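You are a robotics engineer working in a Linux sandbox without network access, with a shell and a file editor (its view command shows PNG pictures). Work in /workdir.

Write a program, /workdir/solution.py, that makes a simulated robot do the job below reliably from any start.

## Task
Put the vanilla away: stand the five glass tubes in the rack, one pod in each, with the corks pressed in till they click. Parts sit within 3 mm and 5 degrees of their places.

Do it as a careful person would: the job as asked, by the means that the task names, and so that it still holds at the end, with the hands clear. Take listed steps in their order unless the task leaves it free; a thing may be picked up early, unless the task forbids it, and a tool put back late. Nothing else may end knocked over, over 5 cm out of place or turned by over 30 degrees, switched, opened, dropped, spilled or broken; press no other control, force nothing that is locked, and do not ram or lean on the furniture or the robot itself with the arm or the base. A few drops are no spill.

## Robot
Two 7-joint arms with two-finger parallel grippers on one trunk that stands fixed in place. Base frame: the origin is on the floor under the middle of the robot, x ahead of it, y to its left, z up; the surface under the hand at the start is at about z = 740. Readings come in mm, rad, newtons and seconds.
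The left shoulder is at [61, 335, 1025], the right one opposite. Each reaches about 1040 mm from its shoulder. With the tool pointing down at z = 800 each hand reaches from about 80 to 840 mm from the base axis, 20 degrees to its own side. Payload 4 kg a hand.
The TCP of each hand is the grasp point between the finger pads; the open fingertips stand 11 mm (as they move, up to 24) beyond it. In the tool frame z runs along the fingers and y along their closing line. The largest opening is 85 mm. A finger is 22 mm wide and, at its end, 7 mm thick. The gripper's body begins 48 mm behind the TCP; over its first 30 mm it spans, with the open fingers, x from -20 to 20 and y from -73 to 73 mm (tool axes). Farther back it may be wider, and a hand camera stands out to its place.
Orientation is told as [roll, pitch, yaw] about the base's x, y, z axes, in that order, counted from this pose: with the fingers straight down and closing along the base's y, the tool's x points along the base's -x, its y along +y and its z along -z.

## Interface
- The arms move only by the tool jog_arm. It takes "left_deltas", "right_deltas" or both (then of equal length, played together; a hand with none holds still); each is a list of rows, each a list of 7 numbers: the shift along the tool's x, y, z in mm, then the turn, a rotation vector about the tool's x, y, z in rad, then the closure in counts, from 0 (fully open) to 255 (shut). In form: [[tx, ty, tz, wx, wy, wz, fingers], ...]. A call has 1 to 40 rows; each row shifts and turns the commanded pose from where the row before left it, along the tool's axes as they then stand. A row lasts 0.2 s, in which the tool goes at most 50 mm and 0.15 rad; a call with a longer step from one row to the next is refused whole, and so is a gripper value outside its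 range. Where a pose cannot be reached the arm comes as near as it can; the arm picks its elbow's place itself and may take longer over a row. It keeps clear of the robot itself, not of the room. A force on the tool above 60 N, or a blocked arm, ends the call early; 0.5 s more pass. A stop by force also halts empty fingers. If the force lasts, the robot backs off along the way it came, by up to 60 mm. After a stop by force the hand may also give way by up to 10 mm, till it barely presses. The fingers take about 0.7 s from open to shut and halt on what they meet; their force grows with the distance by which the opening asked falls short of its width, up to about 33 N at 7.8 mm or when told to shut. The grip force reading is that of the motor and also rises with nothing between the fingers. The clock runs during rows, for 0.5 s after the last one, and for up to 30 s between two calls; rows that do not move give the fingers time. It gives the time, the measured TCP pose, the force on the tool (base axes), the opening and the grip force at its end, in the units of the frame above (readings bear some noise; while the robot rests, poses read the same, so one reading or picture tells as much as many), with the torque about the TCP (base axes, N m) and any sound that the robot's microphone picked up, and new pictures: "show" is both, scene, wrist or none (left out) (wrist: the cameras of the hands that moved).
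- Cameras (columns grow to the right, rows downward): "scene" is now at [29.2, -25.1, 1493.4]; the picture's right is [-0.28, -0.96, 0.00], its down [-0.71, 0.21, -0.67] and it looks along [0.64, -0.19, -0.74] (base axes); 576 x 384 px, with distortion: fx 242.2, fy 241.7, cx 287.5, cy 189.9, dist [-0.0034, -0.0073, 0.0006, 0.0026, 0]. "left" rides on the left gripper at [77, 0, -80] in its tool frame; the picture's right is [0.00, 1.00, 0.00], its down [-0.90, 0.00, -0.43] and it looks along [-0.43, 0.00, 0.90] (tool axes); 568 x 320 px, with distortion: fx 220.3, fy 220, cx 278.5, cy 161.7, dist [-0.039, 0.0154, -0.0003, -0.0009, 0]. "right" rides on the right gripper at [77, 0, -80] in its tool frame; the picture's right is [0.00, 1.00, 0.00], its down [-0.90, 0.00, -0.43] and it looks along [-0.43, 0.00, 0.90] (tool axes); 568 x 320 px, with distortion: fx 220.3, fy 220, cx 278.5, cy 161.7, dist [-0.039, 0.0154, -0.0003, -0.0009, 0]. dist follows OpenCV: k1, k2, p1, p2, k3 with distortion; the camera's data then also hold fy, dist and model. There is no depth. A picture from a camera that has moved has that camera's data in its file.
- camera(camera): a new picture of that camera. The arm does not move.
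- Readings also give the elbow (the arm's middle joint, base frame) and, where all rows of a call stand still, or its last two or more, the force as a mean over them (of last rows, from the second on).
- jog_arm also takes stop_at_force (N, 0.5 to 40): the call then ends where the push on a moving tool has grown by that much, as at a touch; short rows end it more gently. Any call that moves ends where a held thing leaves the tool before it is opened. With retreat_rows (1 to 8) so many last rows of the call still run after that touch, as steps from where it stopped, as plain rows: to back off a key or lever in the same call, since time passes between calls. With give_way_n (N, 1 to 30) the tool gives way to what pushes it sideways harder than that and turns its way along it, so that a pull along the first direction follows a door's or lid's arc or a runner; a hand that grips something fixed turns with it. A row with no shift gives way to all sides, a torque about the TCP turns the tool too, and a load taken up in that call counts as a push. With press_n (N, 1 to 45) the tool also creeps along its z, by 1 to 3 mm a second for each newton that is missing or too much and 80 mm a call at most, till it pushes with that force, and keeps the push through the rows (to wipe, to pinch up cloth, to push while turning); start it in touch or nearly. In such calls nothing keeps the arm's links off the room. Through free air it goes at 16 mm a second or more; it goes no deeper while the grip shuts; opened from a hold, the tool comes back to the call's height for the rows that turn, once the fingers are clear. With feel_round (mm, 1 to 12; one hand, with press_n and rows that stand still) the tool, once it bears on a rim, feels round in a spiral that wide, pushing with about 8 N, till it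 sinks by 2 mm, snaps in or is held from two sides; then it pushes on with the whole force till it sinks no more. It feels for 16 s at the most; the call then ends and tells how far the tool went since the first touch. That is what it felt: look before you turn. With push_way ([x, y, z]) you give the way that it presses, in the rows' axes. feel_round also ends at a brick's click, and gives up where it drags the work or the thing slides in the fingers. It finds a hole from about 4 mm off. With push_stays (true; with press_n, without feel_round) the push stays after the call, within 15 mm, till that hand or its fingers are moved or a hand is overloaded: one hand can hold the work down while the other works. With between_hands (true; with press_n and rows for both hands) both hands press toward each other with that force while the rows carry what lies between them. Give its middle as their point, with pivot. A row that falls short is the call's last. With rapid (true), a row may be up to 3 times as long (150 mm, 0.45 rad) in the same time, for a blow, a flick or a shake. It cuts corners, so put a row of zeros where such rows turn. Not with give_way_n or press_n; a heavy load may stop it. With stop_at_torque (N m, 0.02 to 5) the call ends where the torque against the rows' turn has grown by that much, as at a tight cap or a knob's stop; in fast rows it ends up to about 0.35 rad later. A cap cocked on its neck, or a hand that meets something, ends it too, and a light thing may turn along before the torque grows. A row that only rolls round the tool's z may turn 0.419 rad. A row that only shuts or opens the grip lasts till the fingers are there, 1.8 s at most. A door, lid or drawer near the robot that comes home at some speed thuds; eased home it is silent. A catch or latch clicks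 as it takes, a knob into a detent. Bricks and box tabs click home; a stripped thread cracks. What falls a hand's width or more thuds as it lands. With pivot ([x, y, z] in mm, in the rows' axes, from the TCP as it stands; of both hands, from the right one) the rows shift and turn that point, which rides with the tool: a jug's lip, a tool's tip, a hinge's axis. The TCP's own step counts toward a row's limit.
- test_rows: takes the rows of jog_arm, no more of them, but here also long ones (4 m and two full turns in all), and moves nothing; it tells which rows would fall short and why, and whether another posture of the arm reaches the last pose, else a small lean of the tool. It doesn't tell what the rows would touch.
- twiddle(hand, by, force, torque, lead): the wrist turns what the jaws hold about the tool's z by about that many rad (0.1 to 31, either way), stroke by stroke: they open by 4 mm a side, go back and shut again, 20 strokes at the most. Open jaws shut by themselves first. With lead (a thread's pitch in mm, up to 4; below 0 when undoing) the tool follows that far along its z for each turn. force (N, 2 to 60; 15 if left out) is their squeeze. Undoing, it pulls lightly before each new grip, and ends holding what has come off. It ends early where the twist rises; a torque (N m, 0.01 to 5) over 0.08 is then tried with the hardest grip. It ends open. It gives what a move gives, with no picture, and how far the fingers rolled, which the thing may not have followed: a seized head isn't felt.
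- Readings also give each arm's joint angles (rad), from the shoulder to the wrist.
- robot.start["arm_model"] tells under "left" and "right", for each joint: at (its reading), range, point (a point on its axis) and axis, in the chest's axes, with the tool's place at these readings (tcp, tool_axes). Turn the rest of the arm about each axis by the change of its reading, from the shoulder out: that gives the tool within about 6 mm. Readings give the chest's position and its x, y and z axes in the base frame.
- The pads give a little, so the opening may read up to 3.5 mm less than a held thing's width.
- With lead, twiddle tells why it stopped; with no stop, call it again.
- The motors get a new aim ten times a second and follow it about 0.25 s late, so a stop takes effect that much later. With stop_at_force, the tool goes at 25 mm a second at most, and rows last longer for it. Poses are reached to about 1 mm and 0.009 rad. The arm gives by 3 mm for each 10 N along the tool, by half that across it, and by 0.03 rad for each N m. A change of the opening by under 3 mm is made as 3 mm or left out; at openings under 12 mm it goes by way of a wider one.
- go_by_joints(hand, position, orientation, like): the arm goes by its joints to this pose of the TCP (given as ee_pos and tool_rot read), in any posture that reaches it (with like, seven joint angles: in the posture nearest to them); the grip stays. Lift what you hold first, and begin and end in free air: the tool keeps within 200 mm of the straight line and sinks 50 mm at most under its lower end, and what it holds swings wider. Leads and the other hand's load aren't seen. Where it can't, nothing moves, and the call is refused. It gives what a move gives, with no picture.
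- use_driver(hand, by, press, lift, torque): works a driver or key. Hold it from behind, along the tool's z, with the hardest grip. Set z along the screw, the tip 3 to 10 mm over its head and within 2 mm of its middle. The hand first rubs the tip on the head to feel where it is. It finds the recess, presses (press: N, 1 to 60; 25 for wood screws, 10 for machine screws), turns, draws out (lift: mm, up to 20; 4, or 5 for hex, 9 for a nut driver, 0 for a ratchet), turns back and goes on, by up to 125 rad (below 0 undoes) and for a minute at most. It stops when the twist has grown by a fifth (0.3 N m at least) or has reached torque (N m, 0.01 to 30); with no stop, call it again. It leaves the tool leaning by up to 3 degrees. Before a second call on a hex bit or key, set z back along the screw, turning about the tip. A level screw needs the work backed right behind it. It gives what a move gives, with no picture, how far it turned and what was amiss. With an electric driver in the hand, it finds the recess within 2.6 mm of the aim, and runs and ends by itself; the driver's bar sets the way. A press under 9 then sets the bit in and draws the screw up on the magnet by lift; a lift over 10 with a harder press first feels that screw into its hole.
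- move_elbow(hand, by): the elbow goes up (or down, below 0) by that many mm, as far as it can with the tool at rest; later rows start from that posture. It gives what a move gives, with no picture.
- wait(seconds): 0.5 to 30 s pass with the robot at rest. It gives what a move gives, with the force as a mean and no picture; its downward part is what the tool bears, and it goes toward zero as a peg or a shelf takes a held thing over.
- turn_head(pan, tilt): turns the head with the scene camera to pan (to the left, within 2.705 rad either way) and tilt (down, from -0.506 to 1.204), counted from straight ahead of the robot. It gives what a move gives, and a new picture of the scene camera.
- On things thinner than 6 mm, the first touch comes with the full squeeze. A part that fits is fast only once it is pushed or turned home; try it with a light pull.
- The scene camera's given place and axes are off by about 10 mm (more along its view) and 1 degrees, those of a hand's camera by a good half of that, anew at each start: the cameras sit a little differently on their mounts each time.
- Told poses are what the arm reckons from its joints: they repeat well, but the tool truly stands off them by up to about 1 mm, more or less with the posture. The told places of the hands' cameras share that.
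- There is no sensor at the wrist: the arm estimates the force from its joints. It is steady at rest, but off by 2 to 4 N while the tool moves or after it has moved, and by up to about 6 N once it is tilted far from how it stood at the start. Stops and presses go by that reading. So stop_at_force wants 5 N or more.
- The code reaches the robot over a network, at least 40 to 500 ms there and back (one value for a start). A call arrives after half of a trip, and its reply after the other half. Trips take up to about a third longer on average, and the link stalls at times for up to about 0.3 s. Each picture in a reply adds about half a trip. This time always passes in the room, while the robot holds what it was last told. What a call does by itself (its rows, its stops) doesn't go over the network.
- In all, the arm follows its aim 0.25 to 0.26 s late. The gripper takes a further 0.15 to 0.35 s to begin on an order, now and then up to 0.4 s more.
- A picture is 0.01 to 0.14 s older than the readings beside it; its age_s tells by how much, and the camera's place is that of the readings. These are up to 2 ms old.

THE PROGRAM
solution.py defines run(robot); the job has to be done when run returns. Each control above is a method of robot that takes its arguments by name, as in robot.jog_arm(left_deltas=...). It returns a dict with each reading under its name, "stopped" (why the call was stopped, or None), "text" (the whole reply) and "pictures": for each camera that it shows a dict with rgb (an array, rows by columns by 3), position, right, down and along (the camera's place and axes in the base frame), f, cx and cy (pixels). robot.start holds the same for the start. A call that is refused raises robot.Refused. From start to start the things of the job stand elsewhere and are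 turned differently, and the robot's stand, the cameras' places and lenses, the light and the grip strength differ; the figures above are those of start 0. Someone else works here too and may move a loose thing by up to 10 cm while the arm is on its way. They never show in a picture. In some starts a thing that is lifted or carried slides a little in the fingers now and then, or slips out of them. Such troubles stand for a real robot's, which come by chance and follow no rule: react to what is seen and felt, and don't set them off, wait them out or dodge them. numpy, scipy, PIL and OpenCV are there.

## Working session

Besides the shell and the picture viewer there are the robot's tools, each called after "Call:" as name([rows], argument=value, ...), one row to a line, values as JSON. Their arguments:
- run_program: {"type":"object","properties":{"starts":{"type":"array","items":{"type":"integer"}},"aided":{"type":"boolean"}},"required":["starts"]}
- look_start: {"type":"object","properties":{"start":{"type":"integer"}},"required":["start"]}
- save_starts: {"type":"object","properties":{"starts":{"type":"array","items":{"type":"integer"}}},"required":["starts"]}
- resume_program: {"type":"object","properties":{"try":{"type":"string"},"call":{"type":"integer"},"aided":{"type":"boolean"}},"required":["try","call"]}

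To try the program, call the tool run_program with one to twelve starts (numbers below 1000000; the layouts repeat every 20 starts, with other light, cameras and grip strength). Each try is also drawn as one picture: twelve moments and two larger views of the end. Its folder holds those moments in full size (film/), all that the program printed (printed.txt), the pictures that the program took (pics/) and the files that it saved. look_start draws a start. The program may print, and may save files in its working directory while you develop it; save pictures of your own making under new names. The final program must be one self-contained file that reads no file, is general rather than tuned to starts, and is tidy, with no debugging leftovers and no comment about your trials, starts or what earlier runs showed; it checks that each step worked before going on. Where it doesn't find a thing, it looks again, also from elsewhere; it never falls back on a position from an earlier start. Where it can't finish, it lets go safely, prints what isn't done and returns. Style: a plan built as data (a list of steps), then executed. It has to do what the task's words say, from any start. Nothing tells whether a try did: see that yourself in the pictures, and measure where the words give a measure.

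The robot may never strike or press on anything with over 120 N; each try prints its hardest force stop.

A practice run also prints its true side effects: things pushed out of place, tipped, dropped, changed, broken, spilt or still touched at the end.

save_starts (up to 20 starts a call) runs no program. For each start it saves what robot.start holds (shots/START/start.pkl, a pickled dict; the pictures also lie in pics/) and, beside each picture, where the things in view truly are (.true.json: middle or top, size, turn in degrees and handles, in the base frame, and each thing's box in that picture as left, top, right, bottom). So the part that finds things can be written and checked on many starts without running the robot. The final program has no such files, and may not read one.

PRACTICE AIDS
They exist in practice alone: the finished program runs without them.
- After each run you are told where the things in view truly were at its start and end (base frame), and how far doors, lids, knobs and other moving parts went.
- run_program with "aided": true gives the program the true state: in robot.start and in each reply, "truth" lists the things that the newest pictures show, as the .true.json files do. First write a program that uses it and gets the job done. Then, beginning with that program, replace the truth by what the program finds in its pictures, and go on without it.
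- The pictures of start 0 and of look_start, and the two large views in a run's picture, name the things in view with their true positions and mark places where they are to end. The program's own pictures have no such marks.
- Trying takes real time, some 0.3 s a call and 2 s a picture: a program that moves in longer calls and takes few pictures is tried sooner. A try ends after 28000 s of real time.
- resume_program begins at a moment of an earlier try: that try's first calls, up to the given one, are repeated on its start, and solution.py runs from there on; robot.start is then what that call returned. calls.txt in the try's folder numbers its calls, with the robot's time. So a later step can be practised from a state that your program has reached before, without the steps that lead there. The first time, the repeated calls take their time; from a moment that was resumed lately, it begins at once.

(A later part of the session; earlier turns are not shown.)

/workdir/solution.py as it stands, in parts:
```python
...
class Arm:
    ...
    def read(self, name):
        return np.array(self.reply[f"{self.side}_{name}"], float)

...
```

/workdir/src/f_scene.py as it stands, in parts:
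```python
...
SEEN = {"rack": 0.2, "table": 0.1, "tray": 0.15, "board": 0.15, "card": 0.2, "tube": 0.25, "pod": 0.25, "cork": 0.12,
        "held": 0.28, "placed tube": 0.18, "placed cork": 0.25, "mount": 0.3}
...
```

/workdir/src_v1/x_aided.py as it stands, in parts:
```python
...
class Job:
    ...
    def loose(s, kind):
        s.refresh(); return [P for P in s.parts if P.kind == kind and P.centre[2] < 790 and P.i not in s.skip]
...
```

View /tmp/u6.png

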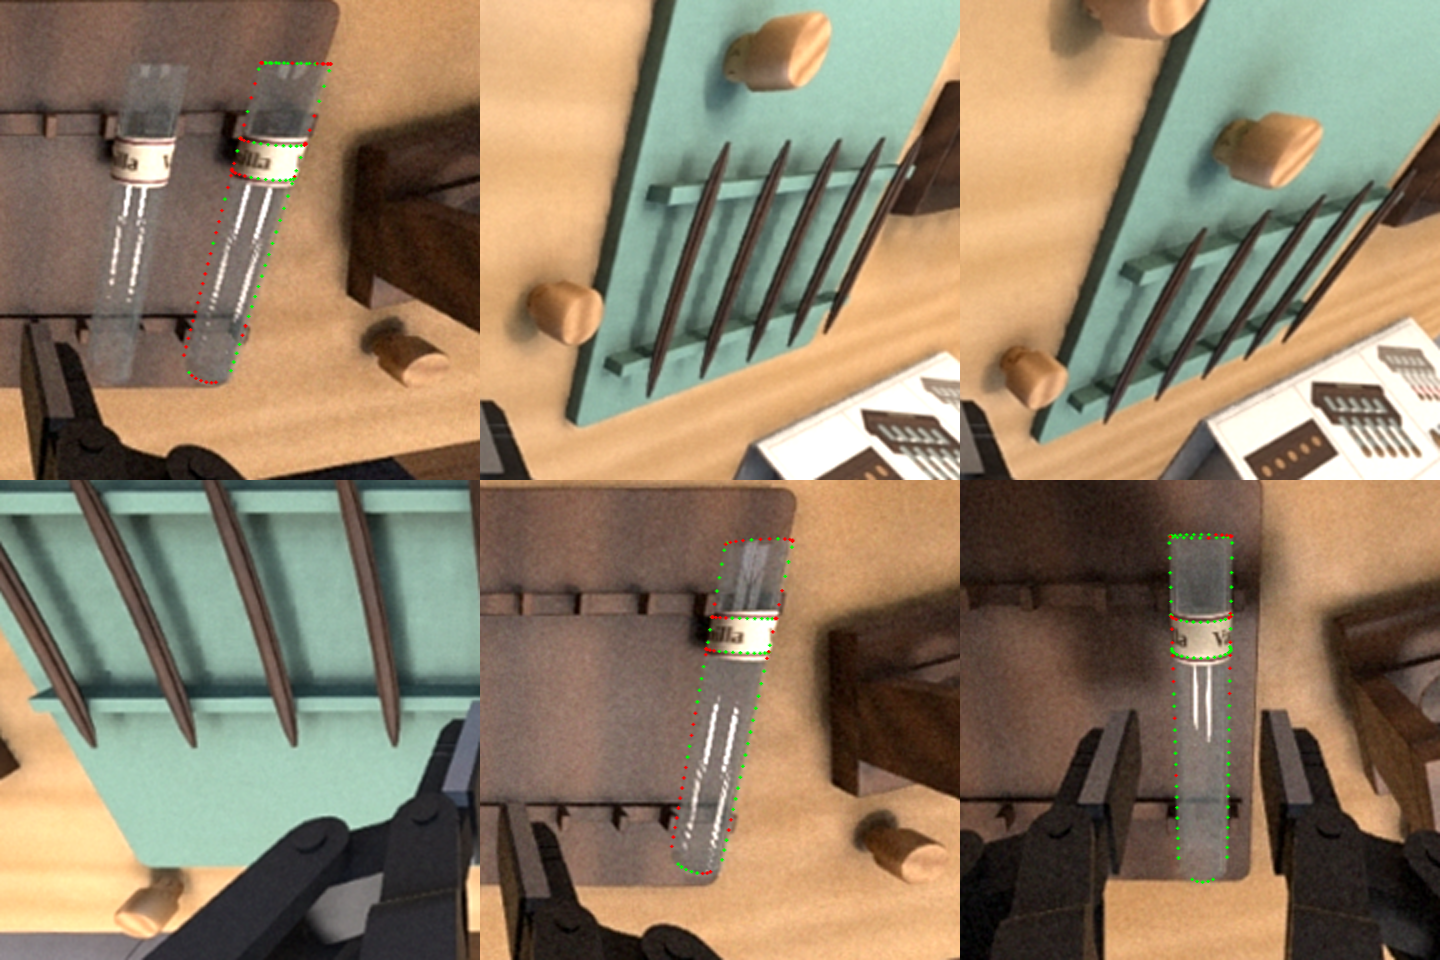

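```bash
cd /workdir; ls; cmp solution.py out/solution_037.py && echo same; wc -l solution.py; grep -n "def approach" -A60 solution.py | head -150
```

```text
build.sh
dev
out
pics
runs
shots
solution.py
src
src_012
src_022
src_023
src_027
src_032
src_036
src_037
src_v1
start0
tools
same
1621 solution.py
1433:    def approach(self, part, grasp, hole):
1434-        """Look at the part from aside and from over its grasp, till the grasp stays the same. Gives part and grasp."""
1435-        views = self.glance(self.arms[grasp.side], part, grasp.R)
1436-        for _ in range(4):
1437-            if views:
1438-                part = self.scene.look_again(part, views[:1] + views[1:][-1:])
1439-                hovered, grasp = grasp, self.choose_grasp(part, hole, grasp)
1440-                if grasp is None:
1441-                    raise self.scene.doubt(part, "can't be taken where it lies")
1442-                if len(views) > 1 and grasp.is_like(hovered, 8, 8):
1443-                    return part, grasp
1444-            self.travel(self.arms[grasp.side], *grasp.hover(), OPENING[part.kind])
1445-            views.append(self.arms[grasp.side].look())
1446-        raise self.scene.doubt(part, "is seen differently at each look")
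1447-
1448-    def close_on(self, part, grasp):
1449-        arm, kind = self.arms[grasp.side], part.kind
1450-        arm.steer(grasp.p + UP * 28, grasp.R)
1451-        try:
1452-            if arm.feel_down(28) > 4:
1453-                raise self.scene.doubt(part, "has something in the way of the fingers")
1454-            lowest = arm.pose()[0][2] + (0.5 if arm.reply["stopped"] else 0.0)
1455-            arm.steer(at_height(grasp.p, max(grasp.p[2], lowest)), grasp.R)
1456-            self.scene.check(part, arm.look())
1457-            p, R = arm.pose()
1458-            if not GRIP_WIDTH[kind][0] < arm.grip(0) < GRIP_WIDTH[kind][1]:
1459-                arm.grip(OPENING[kind])
1460-                raise self.scene.doubt(part, "is not felt between the fingers")
1461-            self.scene.loose.remove(part)
1462-            arm.held = pinched(grasp.held.from_tool(grasp.p, grasp.R).to_tool(p, R))
1463-        finally:
1464-            arm.shift(UP * 50)
1465-        return arm
1466-
1467-    # placing
1468-
1469-    def line_up(self, arm, hole):
1470-        """Bring the held part over its entry, and see how it sits in the fingers and where the rack stands."""
1471-        swings = np.roll(SWINGS, -(self.tries // 2))
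1472-        for looks in range(5):
1473-            pose = placing(arm.side, arm.held, self.scene, hole, swings, arm.aim[1] if looks else None)
1474-            if pose is None:
1475-                return False
1476-            if looks and arm.is_at(*pose, 7, 5):
1477-                arm.steer(*pose)
1478-                return True
1479-            self.travel(arm, *pose)
1480-            views = self.witness(self.other(arm), hole) if abs(upright_tilt(arm.held)) > 35 else []
1481-            views.append(arm.look())
1482-            self.scene.follow_rack(views, arm.limbs())
1483-            if arm.held.kind != "cork":  # the fingers hide too much of a cork, so that goes by feel alone
1484-                arm.held = self.scene.in_hand(arm.held, arm.pose(), views, GRAB[arm.held.kind])
1485-        raise Setback(f"the {arm.held.kind} is seen differently at each look")
1486-
1487-    def insert(self, arm):
1488-        """Lower the held part into its place, let go and draw back."""
1489-        kind, top = arm.held.kind, arm.aim[0]
1490-        beyond = {"tube": 6, "pod": 2, "cork": 4}[kind]
1491-        short = arm.feel_down(HOVER + depth(arm.held) + beyond, 4 if kind == "cork" else 10) - beyond
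1492-        sunk, blocked = math.inf, kind == "cork" and short > depth(arm.held) + 6
1493-        while short > 4 and sunk > 1 and not blocked:
```

```bash
cd /workdir; grep -n "def look_again" -A70 solution.py; grep -n -i "SUPPORT" solution.py | head -40
```

```text
1045:    def look_again(self, part, views):
1046-        """A loose part as close views show it; the last of them has to bear it out, and the rack's place too."""
1047-        self.check_rack(views[-1])
1048-        found, support = self.identify(part, views, 9, 5 / len(views))
1049-        if support < SEEN[part.kind]:
1050-            self.loose.remove(part)
1051-            raise self.doubt(part, "is not where it was seen")
1052-        self.loose[self.loose.index(part)] = found
1053-        self.check(found, views[-1])
1054-        return found
1055-
1056-    def check(self, part, view):
1057-        """Make sure that a loose part still lies where it was found."""
1058-        offsets = grid((X, 1.5, 0.75), (Y, 1.5, 0.75))
1059-        if best_fit([part], [view], [self.rack], offsets, [1, 1, 0.3, 0.1, 0.1, 0.5])[1] < 0.75 * SEEN[part.kind]:
1060-            raise self.doubt(part, "has been moved")
1061-
1062-    def check_rack(self, view):
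1063-        """Make sure that the rack still stands where it was found, if the view shows enough of it."""
1064-        if len(supports(self.rack, sightings(self.rack, [view], self.standing()))) >= 40:
1065-            offsets = grid((X, 3, 1), (Y, 3, 1))
1066-            if best_fit([self.rack], [view], self.standing(), offsets, FLAT_SPREAD)[1] < SEEN["rack"]:
1067-                raise Lost("the rack has been moved")
1068-
1069-    def follow_rack(self, views, solids):
1070-        """Keep up with the rack where it has been nudged."""
1071-        offsets = grid((X, 4, 1), (Y, 4, 1))
1072-        found, support = best_fit([self.rack], views, [*solids, *self.standing()], offsets, FLAT_SPREAD)
1073-        if support < SEEN["rack"]:
1074-            raise Lost("the rack is not where it was seen")
1075-        self.fixtures["rack"] = self.rack.toward(found, 1.0 if dist(found.centre, self.rack.centre) > 3 else 0.5)
1076-
1077-    def in_hand(self, held, pose, views, pivot):
1078-        """How a held tube or pod sits in the fingers, where it may have slid or turned."""
1079-        part, R = held.from_tool(*pose), pose[1]
1080-        rivals = [part.pivoted(pivot, turn(R[:, 1], a)) for a in (-8, -4, 0, 4, 8)]
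1081-        offsets = grid((R[:, 0], 9, 1), (R[:, 2], 7, 1))
1082-        spread = [3, 0.5, 3, 0.3, 3, 2 if held.kind == "pod" else 0.3]
1083-        found, support = best_fit(rivals, views, [self.rack], offsets, spread, np.kron(np.eye(2), R.T))
1084-        slid = np.linalg.norm((found.foot - part.foot) * [1, 1, held.kind != "pod"])
1085-        return found.to_tool(*pose) if support > SEEN["held"] and slid > 3 else held
1086-
1087-    def shows(self, view, kind, hole):
1088-        """Whether a view from nearby shows a part in its place."""
1089-        goal = self.goal(kind, hole)
1090-        if kind == "pod":
1091-            return darkness(view, goal.centre) > 0.28
1092-        if kind == "cork" and any(part.askew for part in self.loose):
1093-            return False
1094-        offsets = grid((X, 2, 1), (Y, 2, 1))
1095-        return best_fit([goal], [view], [self.rack], offsets, [2, 2, 2, 1, 1, 0.1])[1] > SEEN[f"placed {kind}"]
1096-
1097-
1098-# ---------------------------------------------------------------- ways to take and to place a part
1099-
1100-GRAB = {"tube": 25.0, "pod": 25.5, "cork": 6.0}
1101-OPENING = {"tube": 35.0, "pod": 22.0, "cork": 39.0}
1102-GRIP_WIDTH = {"tube": (21.0, 27.0), "pod": (3.5, 11.0), "cork": (23.5, 29.0)}
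1103-# By how much the fingers may stay short of a full grip, where they would touch what the part lies on.
1104-SHALLOWS = {"tube": (0, 3, 5.5, 8), "pod": (0, 3, *np.arange(5.5, 10.1, 0.5)), "cork": (0, 3, 5.5, 8)}
1105-ENTRY = {"tube": RACK_TOP, "pod": MOUTH, "cork": MOUTH}
1106-# How far above its place a part may be let go; the hand with a pod can come to rest on the neighbouring tubes.
1107-SHORTFALL = {"tube": 5.0, "pod": 13.0, "cork": 6.5}
1108-HOVER, FINGER_HALF_WIDTH = 22.0, 11.0
1109-# From which side the hand comes to the rack: degrees off its normal, toward the arm's own side.
1110-SWINGS = (45, 55, 35, 65, 20, 75, 0, 90, -20)
1111-# With less bend than this (rad) the wrist is near its singularity and strays from straight lines.
1112-WRIST_BEND = 0.3
1113-
1114-
1115-@dataclass(eq=False)
670:    def support(self, edges):
804:def supports(thing, sights):
805:    return np.hstack([[]] + [view.support(thing.edges(view.eye)[mask]) for view, mask in sights])
836:    """The rival that the views bear out best once it is aligned with them, and its mean support."""
841:        support = supports(thing, sightings(thing, views, solids))
842:        results.append(((support - 0.1).sum() + favour(thing), thing, float(support.sum() / (len(support) + 3))))
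889:    Starts from rough values of both, and also gives the mean support of the rack or the pads, whichever is worse.
902:    def support(x):
903:        values = [np.split(view.support(edges), [mask.sum()]) for view, edges, mask in zip(views, edges_for(x), masks)]
907:    x = max((align(views, edges_for, spread, reaches[first:]) for first in (0, 3, 5)), key=support)
908:    return mount + x[:6], moved(x), support(x)
921:# The least mean support for a thing to count as seen.
973:        found, support = best_fit(rivals, views, self.standing(), grid((X, 3, 1.5), (Y, 3, 1.5)), FLAT_SPREAD)
974:        if support < strictness * SEEN[kind]:
994:            part, support = self.identify(rough, near, 8, math.inf)
997:            found.append((match * support / (1 + doubts), part))
1014:        """How a part rests within `reach` of its rough place, and its mean support.
1037:        found, support = best_fit(rivals, views, solids, offsets, spread, favour=favour)
1038:        return found, support * (kind != "pod" or is_dark(found, views))
1048:        found, support = self.identify(part, views, 9, 5 / len(views))
1049:        if support < SEEN[part.kind]:
1064:        if len(supports(self.rack, sightings(self.rack, [view], self.standing()))) >= 40:
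1072:        found, support = best_fit([self.rack], views, [*solids, *self.standing()], offsets, FLAT_SPREAD)
1073:        if support < SEEN["rack"]:
1083:        found, support = best_fit(rivals, views, [self.rack], offsets, spread, np.kron(np.eye(2), R.T))
1085:        return found.to_tool(*pose) if support > SEEN["held"] and slid > 3 else held
1369:            arm.mount, rack, support = calibrate(looks, rough, arm.mount)
1370:            if support < SEEN["mount"]:
```

```bash
cd /workdir; cat build.sh; ls src; sed -n 915,1056p solution.py
```

```text
#!/bin/sh
# build.sh [dev]: joins the sources to solution.py; "dev" appends the logging wrapper
cd /workdir && cat src/[a-w]_*.py > solution.py && [ "$1" = dev ] && cat dev/spy.py >> solution.py
python -m pyflakes solution.py 2>/dev/null; python -c "import ast;ast.parse(open('/workdir/solution.py').read())" && wc -l /workdir/solution.py
a_geometry.py
b_things.py
c_arm.py
d_view.py
e_find.py
f_scene.py
g_grasp.py
h_job.py
# How a part rests, as (tilt from upright, height of its middle over the surface).
RESTS = {"tube": ((90, 16.5), (90, 12.0)),
         "pod": ((90, 14.5), (90, 2.5), (85, 8.0), (95, 8.0), (80, 14.0), (100, 14.0), (75, 20.0), (105, 20.0)),
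         "cork": ((0, 13.5), (180, 13.5), (90, 13.3), (67, 13.1))}
ASKEW_RESTS = ((20, 6.5), (35, 7.0))  # a cork on the mouth of a tube
PLACED_HEIGHT = {"tube": 98.0, "pod": 89.0, "cork": 180.5}
# The least mean support for a thing to count as seen.
SEEN = {"rack": 0.2, "table": 0.1, "tray": 0.15, "board": 0.15, "card": 0.2, "tube": 0.25, "pod": 0.25, "cork": 0.12,
        "held": 0.28, "placed tube": 0.18, "placed cork": 0.25, "mount": 0.3}


class Scene:
    """The fixtures, the parts that lie about, and the (kind, hole) of those that are in place."""

    def __init__(self):
        self.fixtures, self.loose, self.placed, self.doubts = {}, [], set(), []

    @property
    def rack(self):
        return self.fixtures["rack"]

    def goal(self, kind, hole):
        return Part.resting(kind, self.rack.hole(hole, PLACED_HEIGHT[kind]), self.rack.normal)

    def standing(self, but=None):
        """The tubes and corks in the rack, except those at one hole."""
        return [self.goal(kind, hole) for kind, hole in sorted(self.placed) if kind != "pod" and hole != but]

    def obstacles(self, but=None):
        return [*self.fixtures.values(), *self.loose, *self.standing(but)]

    def level(self, place):
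        """The height of the surface under a place."""
        trays = [self.fixtures[kind] for kind in TRAYS if kind in self.fixtures]
        return BOARD if any(tray.gap(at_height(place, TABLE + 5)) < 4 for tray in trays) else TABLE

    def open_table(self, rim, kinds, margin):
        """Which cells of the map lie on the table within its rim, and off these fixtures by the margin."""
        allowed = self.fixtures["table"].gap(map_cells(TABLE - 50)) < -rim
        for kind in kinds:
            allowed &= self.fixtures[kind].gap(map_cells(TABLE + 5)) > margin
        return allowed

    def guesses(self, views, kind):
        """The likeliest places of a fixture."""
        allowed, heights = 1.0, (-10, 0, 10) if kind == "rack" else (0,)
        turns = {"rack": range(-50, 51, 2), "table": range(-8, 9), "card": range(-25, 26)}.get(kind, range(-30, 31, 2))
        if kind == "card":
            allowed = (map_cells(TABLE) - self.rack.centre)[..., 0] > 100
        elif kind in TRAYS:
            allowed = self.open_table(45, ("rack", *TRAYS[:TRAYS.index(kind)]), 85)
            allowed = allowed * likeness(kind, top_map(views, BOARD)[1])
        shapes = [Fixture(kind, UP * (TABLE + z), normal) for normal in turns for z in heights]
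        return [replace(guess, centre=at_height(guess.centre, TABLE))
                for _, guess in proposals(views, shapes, 3, 30, allowed)]

    def find_fixture(self, views, kind, strictness=1.0):
        rivals = self.guesses(views, kind) + ([self.fixtures[kind]] if kind in self.fixtures else [])
        found, support = best_fit(rivals, views, self.standing(), grid((X, 3, 1.5), (Y, 3, 1.5)), FLAT_SPREAD)
        if support < strictness * SEEN[kind]:
            raise Setback(f"the {kind} was not found")
        self.fixtures[kind] = found

    def find_parts(self, views, kind, count):
        """The `count` likeliest loose parts of a kind, the surest first."""
        table, allowed = self.fixtures["table"], self.open_table(8 if kind == "cork" else 30, ("rack", "card"), 3)
        if kind == "cork":
            shapes = [Part.resting(kind, UP * (level + 13.5), 0, tilt) for level in (TABLE, BOARD) for tilt in (0, 180)]
            shapes += [Part.resting(kind, UP * (TABLE + 16), az, 80) for az in range(0, 360, 20)]
        else:
            shapes = [Part.resting(kind, UP * (TABLE + z), az, 90) for az in range(0, 360, 4) for z in (25, 9)]
        if kind == "pod":  # shadows along the fixtures' edges look much like pods
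            edges = np.vstack([self.fixtures[name].edges(UP)[:, 0, :2] for name in ("rack", *TRAYS)])
            allowed &= np.isinf(KDTree(edges).query(map_cells(TABLE)[..., :2], distance_upper_bound=11)[0])
        found = []
        spacing = 24 if kind == "cork" else 35
        for match, rough in proposals(views, shapes, count + 5 + len(self.doubts), spacing, allowed):
            near = [view for view in views if view.sees(rough.centre[None], [self.rack])[0]]
            near = sorted(near, key=lambda view: -steepness(view.eye, rough.centre))[:3]
            part, support = self.identify(rough, near, 8, math.inf)
            doubts = sum(dist(place[:2], part.centre[:2]) < 15 for place in self.doubts)
            doubts += table.gap(at_height(rough.centre, TABLE - 50)) > -25  # the table's edge can mimic an outline
            found.append((match * support / (1 + doubts), part))
        parts = []
        for score, part in sorted(found, key=lambda entry: -entry[0]):
            if score > 0 and all(dist(part.centre, other.centre) > 1.5 * RADIUS[kind] + 5 for other in parts):
                parts.append(part)
        return parts[:count]

    def take_stock(self, views, in_hand):
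        for kind in ("rack", "table", *TRAYS, "card"):
            self.find_fixture(views, kind)
        self.loose = [part for part in self.loose if part.askew]
        known = in_hand + [kind for kind, _ in self.placed] + [part.kind for part in self.loose]
        for kind in RESTS:
            count = 5 - known.count(kind)
            self.loose += self.find_parts(views, kind, count) if count else []

    def identify(self, rough, views, reach, bias):
        """How a part rests within `reach` of its rough place, and its mean support.

        A cork that rests otherwise than thought has to fit better by `bias`, and a slanting pod by a little.
        """
        kind, way = rough.kind, heading(rough.az)
        level, solids = self.level(rough.centre), [self.rack, *self.standing()]
        if kind == "cork":
            level, rests = (TABLE + MOUTH, ASKEW_RESTS) if rough.askew else (level, RESTS[kind])
            ways = [(az, *rest) for rest in rests for az in (range(0, 360, 20) if rest[0] % 180 else (0,))]
            offsets, spread = grid((X, reach, 1.5), (Y, reach, 1.5)), [3, 3, 1, 0.1, 0.1, 8]
            rims = np.vstack([self.fixtures[name].edges(UP) for name in ("table", *TRAYS)])
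            views = [view.without(rims[rims[:, 0, 2] > TABLE - 1]) for view in views]  # they outshine its outline
        else:
            ways = [(rough.az + az + flip, *rest) for rest in RESTS[kind] for az in (-2.5, 0, 2.5) for flip in (0, 180)]
            offsets, spread = grid((way, 2 * reach, 2), (np.cross(UP, way), reach, 1.5)), [3, 3, 2, 0.5, 0.5, 3]

        def favour(rival):
            if kind == "pod":
                return -5.0 * (abs(rival.axis[2]) > 0.05)
            return -bias if kind == "cork" and angle(rival.axis, rough.axis) > 30 else 0.0

        rivals = [Part.resting(kind, at_height(rough.centre, level + height), az, tilt) for az, tilt, height in ways]
        rivals = [rival for rival in rivals if favour(rival) > -math.inf]
        found, support = best_fit(rivals, views, solids, offsets, spread, favour=favour)
        return found, support * (kind != "pod" or is_dark(found, views))

    def doubt(self, part, trouble):
        """Think less of what is seen at this part's place from now on. Gives the exception to raise."""
        self.doubts.append(part.centre)
        return Lost(f"the {part.kind} {trouble}")

    def look_again(self, part, views):
        """A loose part as close views show it; the last of them has to bear it out, and the rack's place too."""
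        self.check_rack(views[-1])
        found, support = self.identify(part, views, 9, 5 / len(views))
        if support < SEEN[part.kind]:
            self.loose.remove(part)
            raise self.doubt(part, "is not where it was seen")
        self.loose[self.loose.index(part)] = found
        self.check(found, views[-1])
        return found

    def check(self, part, view):
```

```bash
cd /workdir; sed -n 1290,1432p solution.py; sed -n 1493,1621p solution.py
```

```text
        rise, cross, sink = legs
        arm.opening = opening
        arm.follow(rise + cross, 4 if arm.held and angle(arm.aim[1][:, 2], R[:, 2]) > 40 else 40)
        if arm.is_awkward(*cross[-1], 0.35):
            self.ease(arm, *cross[-1])
        if arm.is_awkward(*cross[-1], 0.6):
            raise Hindered(f"the {arm.side} arm does not reach its pose with the elbow up")
        arm.follow(sink)

    def ease(self, arm, p, R):
        """Take a comfortable posture high over the pose, where the hand can swing freely, and come down again."""
        goal = aloft(arm.side, p, R)
        self.swing(arm, aloft(arm.side, *arm.aim), goal)
        if arm.read("joint angles")[1] < 0:  # an elbow that has gone over the top only comes back near the shoulder
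            goal = aloft(arm.side, MIRROR[arm.side] @ SHOULDER + X * 340, R)
            self.swing(arm, goal, goal)
        if arm.is_at(*goal, 35, 5):
            arm.follow(evenly(arm.side, [arm.aim, aloft(arm.side, p, R), (p, R)]))

    def swing(self, arm, start, goal):
        """Go to the start, and from there by the joints to a comfortable posture at the goal, if there is room."""
        q = posture(arm.side, *goal)
        if q is not None:
            arm.follow(evenly(arm.side, [arm.aim, start]))
            stages = arm.stages(*goal, q)
            if clearance([(p - UP * 50, R) for p, R, _ in stages], arm.cloud(), self.in_the_way(arm)) > 10:
                for stage in stages:
                    arm.by_joints(*stage)

    def park(self, arm):
        p, R = np.array([540.0, OUTWARD[arm.side] * 450, 1000]), tool_axes(0, 15)
        if not arm.is_at(p, R, 20, 10):
            self.sweep(arm, p, R, arm.opening)

    def go_to_one_of(self, arm, poses, opening, margin=15):
        """Travel to the first of the poses that is within reach and free. Tells whether there was one."""
        for p, R in poses:
            if handy(arm.side, [(p, R)], arm.cloud(opening), self.in_the_way(arm), margin):
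                with suppress(Hindered):
                    self.travel(arm, p, R, opening)
                    return True
        return False

    # looking

    def survey(self):
        """Pictures of the whole table from above, each time from somewhat other places."""
        R, views = tool_axes(0, 25), []
        aside = heading(137 * self.surveys) * min(self.surveys, 1) * 30
        self.surveys += 1
        for arm, (x, y) in product(self.arms.values(), LOOKOUTS):
            eye = np.array([x, OUTWARD[arm.side] * y, 1150 if arm.held else 1085]) + aside
            if self.go_to_one_of(arm, [(within_reach(arm.side, eye - R @ CAMERA_PLACE, R), R)], FULL_OPENING):
                views.append(arm.look())
        return views

    def calibrate(self):
        """Find the rack, learn from it how the hands' cameras sit, and find everything else."""
        self.scene, self.stale = Scene(), True
        views, racks = self.survey(), []
        for arm in self.arms.values():
            own = [view for view in views if view.side == arm.side]
            if not own:
                raise Lost(f"the {arm.side} hand can't look at the table")
            arm.mount = rough_mount(own)
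        for view in views:
            view.remount(self.arms[view.side].mount)
        self.scene.find_fixture(views, "rack", 0.6)  # the views agree only roughly before the calibration
        rough = self.scene.rack
        for arm in self.arms.values():
            out, looks = OUTWARD[arm.side], []
            for swing, tilt, roll, distance in CALIBRATION_LOOKS:
                R = tool_axes(-out * (swing + 5 * self.tries), tilt, out * roll)
                p = rough.hole(2) - R @ (unit([-0.3, 0, 0.95]) * distance + CAMERA_PLACE)
                if self.go_to_one_of(arm, [(p, R), (p + UP * 30, R)], FULL_OPENING):
                    looks.append(arm.look())
            self.park(arm)
            if len(looks) < 2:
                raise Lost("the rack is out of reach")
            arm.mount, rack, support = calibrate(looks, rough, arm.mount)
            if support < SEEN["mount"]:
                raise Lost(f"the {arm.side} camera does not see the rack clearly")
            racks.append(rack)
            views += looks
        if dist(racks[0].centre, racks[1].centre) > 4:
            raise Lost("the two cameras disagree about the rack")
        for view in views:
            view.remount(self.arms[view.side].mount)
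        self.scene.fixtures["rack"] = racks[0].toward(racks[1], 0.5)
        self.scene.take_stock(views, [])
        self.stale = False

    def refresh(self):
        if self.stale:
            self.scene.take_stock(self.survey(), [arm.held.kind for arm in self.arms.values() if arm.held])
            self.stale = False

    def glance(self, arm, part, R):
        """A picture of a loose part from near and aside, as a list that is empty where the hand can't get there."""
        first = OUTWARD[arm.side] * (-1) ** self.tries
        asides = [(within_reach(arm.side, part.centre - R @ [-5, way * y, z], R), R)
                  for y, z in ((135, 115), (90, 115), (135, 160), (135, 210)) for way in (-first, first)]
        return [arm.look()] if self.go_to_one_of(arm, asides, OPENING[part.kind], 22) else []

    def witness(self, arm, hole):
        """A picture of the hole from this arm's side, as a list that is empty where it can't get there."""
        out, rack, poses = OUTWARD[arm.side], self.scene.rack, []
        for distance, swing in product((185, 230), np.roll((45, 30, 60), -self.tries)):
            az = rack.normal - out * swing
            R = tool_axes(az - out * 5, 40, out * 90)
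            poses.append((rack.hole(hole, RACK_TOP + 205) - heading(az) * distance - R @ CAMERA_PLACE, R))
        return [arm.look()] if self.go_to_one_of(arm, poses, 10) else []

    def is_in_place(self, arms, kind, hole):
        """Whether the first of the arms that can look at the hole sees a part in its place there."""
        for arm in arms:
            for view in self.witness(arm, hole):
                return self.scene.shows(view, kind, hole)
        raise Setback(f"hole {hole + 1} can't be looked at")

    # taking

    def choose_grasp(self, part, hole, like=None):
        """The best grasp from which the part can go to its place, else the best at all, else None."""
        options = grasps(part, self.scene.obstacles(), like)
        options.sort(key=lambda grasp: sum(grasp.is_like(failed, 20, 5) for failed in self.failed_grasps))
        direct = (grasp for grasp in options if placing(grasp.side, grasp.held, self.scene, hole))
        return next(direct, options[0] if options else None)

    def take(self, kind, hole):
        """Pick up a part of this kind; gives the arm that holds it."""
        for closer, part in product((False, True), [part for part in self.scene.loose if part.kind == kind]):
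            if closer:  # none offers a grasp, but from afar a part may seem to rest otherwise than it does
                views = self.glance(self.nearest_first(part.centre)[0], part, tool_axes(0, 12))
                part = self.scene.look_again(part, views) if views else part
            if grasp := self.choose_grasp(part, hole):
                try:
                    return self.close_on(*self.approach(part, grasp, hole))
                except Setback:
                    self.failed_grasps.append(grasp)
                    raise
        raise Lost(f"no {kind} was found that can be taken")

        while short > 4 and sunk > 1 and not blocked:
            sunk = arm.push_down(min(20, 4 + round(short / 2)))
            short -= sunk
        if short > 5 and kind != "pod" and not blocked:
            short -= arm.push_down(2, feel_round=5)
        if short > SHORTFALL[kind]:
            arm.shift(top - arm.aim[0])
            raise Setback(f"the {kind} met something {short:.0f} mm above its place")
        arm.held = None
        arm.grip(OPENING[kind] - 4)
        arm.shift(UP * 10 - arm.aim[1][:, 2] * 55)

    def set_down(self, arm):
        p, R = resting_place(arm, self.scene)
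        self.travel(arm, within_reach(arm.side, p + UP * 60, R), R)
        arm.steer(p + UP * 25, R)
        arm.feel_down(28, 4)
        part, arm.held = arm.held.from_tool(*arm.pose()), None
        arm.grip(60)
        arm.shift(UP * 70)
        self.scene.loose.insert(0, Part.resting(part.kind, part.centre, azimuth(part.axis), 90 * (part.axis[2] < 0.9)))

    def put(self, kind, hole):
        """Fetch a part and put it in its place; one that lies awkwardly is first set down another way."""
        arms = self.nearest_first(self.scene.rack.hole(hole))
        if (kind, hole) in self.scene.placed:
            return
        if not (self.tries and not self.holder() and self.is_in_place(arms, kind, hole)):
            self.refresh()
            if kind == "cork" and self.tries % 2 == 0:  # one that keeps failing may have slid in the fingers
                self.let_go()
            arm = self.holder() or self.take(kind, hole)
            if not self.line_up(arm, hole):
                self.set_down(arm)
                raise Setback(f"the {kind} had to be set down to be taken anew")
            self.insert(arm)
            self.scene.placed.add((kind, hole))
            if kind != "cork" and not self.is_in_place([self.other(arm), arm], kind, hole):
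                self.scene.placed.remove((kind, hole))
                raise Lost(f"the {kind} is not seen in its place")
        self.scene.placed.add((kind, hole))

    def press(self, hole):
        """Press a cork in with the shut fingertips till it clicks."""
        self.put("cork", hole)
        self.refresh()
        top = self.scene.goal("cork", hole).top
        for arm, swing in product(self.nearest_first(top), SWINGS):
            R = tool_axes(self.scene.rack.normal - OUTWARD[arm.side] * swing, PRESS_TILT)
            p = top + UP * 15 - R @ PRESS_EDGE
            if handy(arm.side, [(p + UP * z, R) for z in (-10, 30)], hand_cloud(0), self.scene.obstacles(), 2):
                break
        else:
            raise Setback(f"cork {hole + 1} is out of reach")
        self.travel(arm, p + UP * 20, R, 0)
        arm.steer(p, R)
        start, idle, arm.heard = arm.aim[0], arm.read("wrist_force")[2], ""
        try:
            excess = arm.feel_down(23, 4) - 8
            if abs(excess) > 4:
                self.scene.placed.remove(("cork", hole))
                if excess < 0:
                    raise Lost("the cork is not felt on its tube")
                self.scene.loose.insert(0, Part.resting("cork", top - UP * 7))
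                raise Setback("the cork sits askew and has to be taken anew")
            for _ in range(16):
                arm.shift(-UP * 2.5)
                if "snap" in arm.heard or arm.read("wrist_force")[2] - idle > PRESS_LIMIT:
                    break
            if "snap" not in arm.heard:
                raise Setback("the cork did not click")
        finally:
            arm.shift(start + UP * 20 - arm.aim[0])

    def let_go(self):
        if arm := self.holder():
            self.set_down(arm)

    def withdraw(self):
        self.let_go()
        for arm in self.arms.values():
            self.park(arm)


# ---------------------------------------------------------------- the plan

TRIES, MOST_FAILURES = 8, 2


@dataclass
class Step:
    name: str
    action: object
    arguments: tuple = ()
    needs: tuple = ()


def make_plan():
    """Tubes go in toward the left arm's side and pods toward the right arm's, so that the hands pass over nothing."""
    look = Step("find the rack and the parts", Job.calibrate)
    tubes = [Step(f"stand a tube in hole {k + 1}", Job.put, ("tube", k), (look,)) for k in range(5)]
    pods = [Step(f"put a pod in tube {k + 1}", Job.put, ("pod", k), (tubes[k],)) for k in range(5)]
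    plan = [look, *tubes, *reversed(pods)]
    for k in range(5):
        cork = Step(f"set a cork in tube {k + 1}", Job.put, ("cork", k), (pods[k],))
        plan += [cork, Step(f"press the cork of tube {k + 1} till it clicks", Job.press, (k,), (cork,))]
    return plan + [Step("take the hands clear", Job.withdraw)]


def attempt(robot, job, step):
    """Try a step till it works or the tries are used up. Tells whether it worked."""
    for job.tries in range(TRIES):
        try:
            step.action(job, *step.arguments)
            return True
        except (Setback, robot.Refused) as trouble:
            print(f"{step.name}: {trouble}")
            job.stale |= isinstance(trouble, Lost) or job.tries == TRIES // 2
    return False


def run(robot):
    job, plan, done, failed = Job(robot), make_plan(), [], []
    for step in plan:
        if all(need in done for need in step.needs) and (len(failed) < MOST_FAILURES or step is plan[-1]):
            (done if attempt(robot, job, step) else failed).append(step)
            attempt(robot, job, Step("let go", Job.let_go))
    missing = [step.name for step in plan if step not in done]
    print("Not done: " + "; ".join(missing) if missing else "All five tubes are filled and corked.")
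```

```bash
cd /workdir; python - <<'E'
p='src/f_scene.py'
s=open(p).read()
old='''        if support < SEEN[part.kind]:
            self.loose.remove(part)'''
new='''        if support < SEEN[part.kind] * (LONE_VIEW if len(views) == 1 else 1):
            self.loose.remove(part)'''
assert s.count(old)==1
s=s.replace(old,new)
old='''[1] < 0.75 * SEEN[part.kind]:'''
new='''[1] < LONE_VIEW * SEEN[part.kind]:'''
assert s.count(old)==1
s=s.replace(old,new)
old='''"placed cork": 0.25, "mount": 0.3}
'''
new='''"placed cork": 0.25, "mount": 0.3}
LONE_VIEW = 0.75  # the share of it that is asked of one view of a loose part, which may be faint from that side
'''
assert s.count(old)==1
s=s.replace(old,new)
open(p,'w').write(s)
E
./build.sh; diff solution.py out/solution_037.py; awk 'length>120' solution.py | head; cp solution.py out/solution_038.py; cp -r src src_038
```

```text
1622 /workdir/solution.py
924d923
< LONE_VIEW = 0.75  # the share of it that is asked of one view of a loose part, which may be faint from that side
1050c1049
<         if support < SEEN[part.kind] * (LONE_VIEW if len(views) == 1 else 1):
---
>         if support < SEEN[part.kind]:
1060c1059
<         if best_fit([part], [view], [self.rack], offsets, [1, 1, 0.3, 0.1, 0.1, 0.5])[1] < LONE_VIEW * SEEN[part.kind]:
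---
>         if best_fit([part], [view], [self.rack], offsets, [1, 1, 0.3, 0.1, 0.1, 0.5])[1] < 0.75 * SEEN[part.kind]:
```

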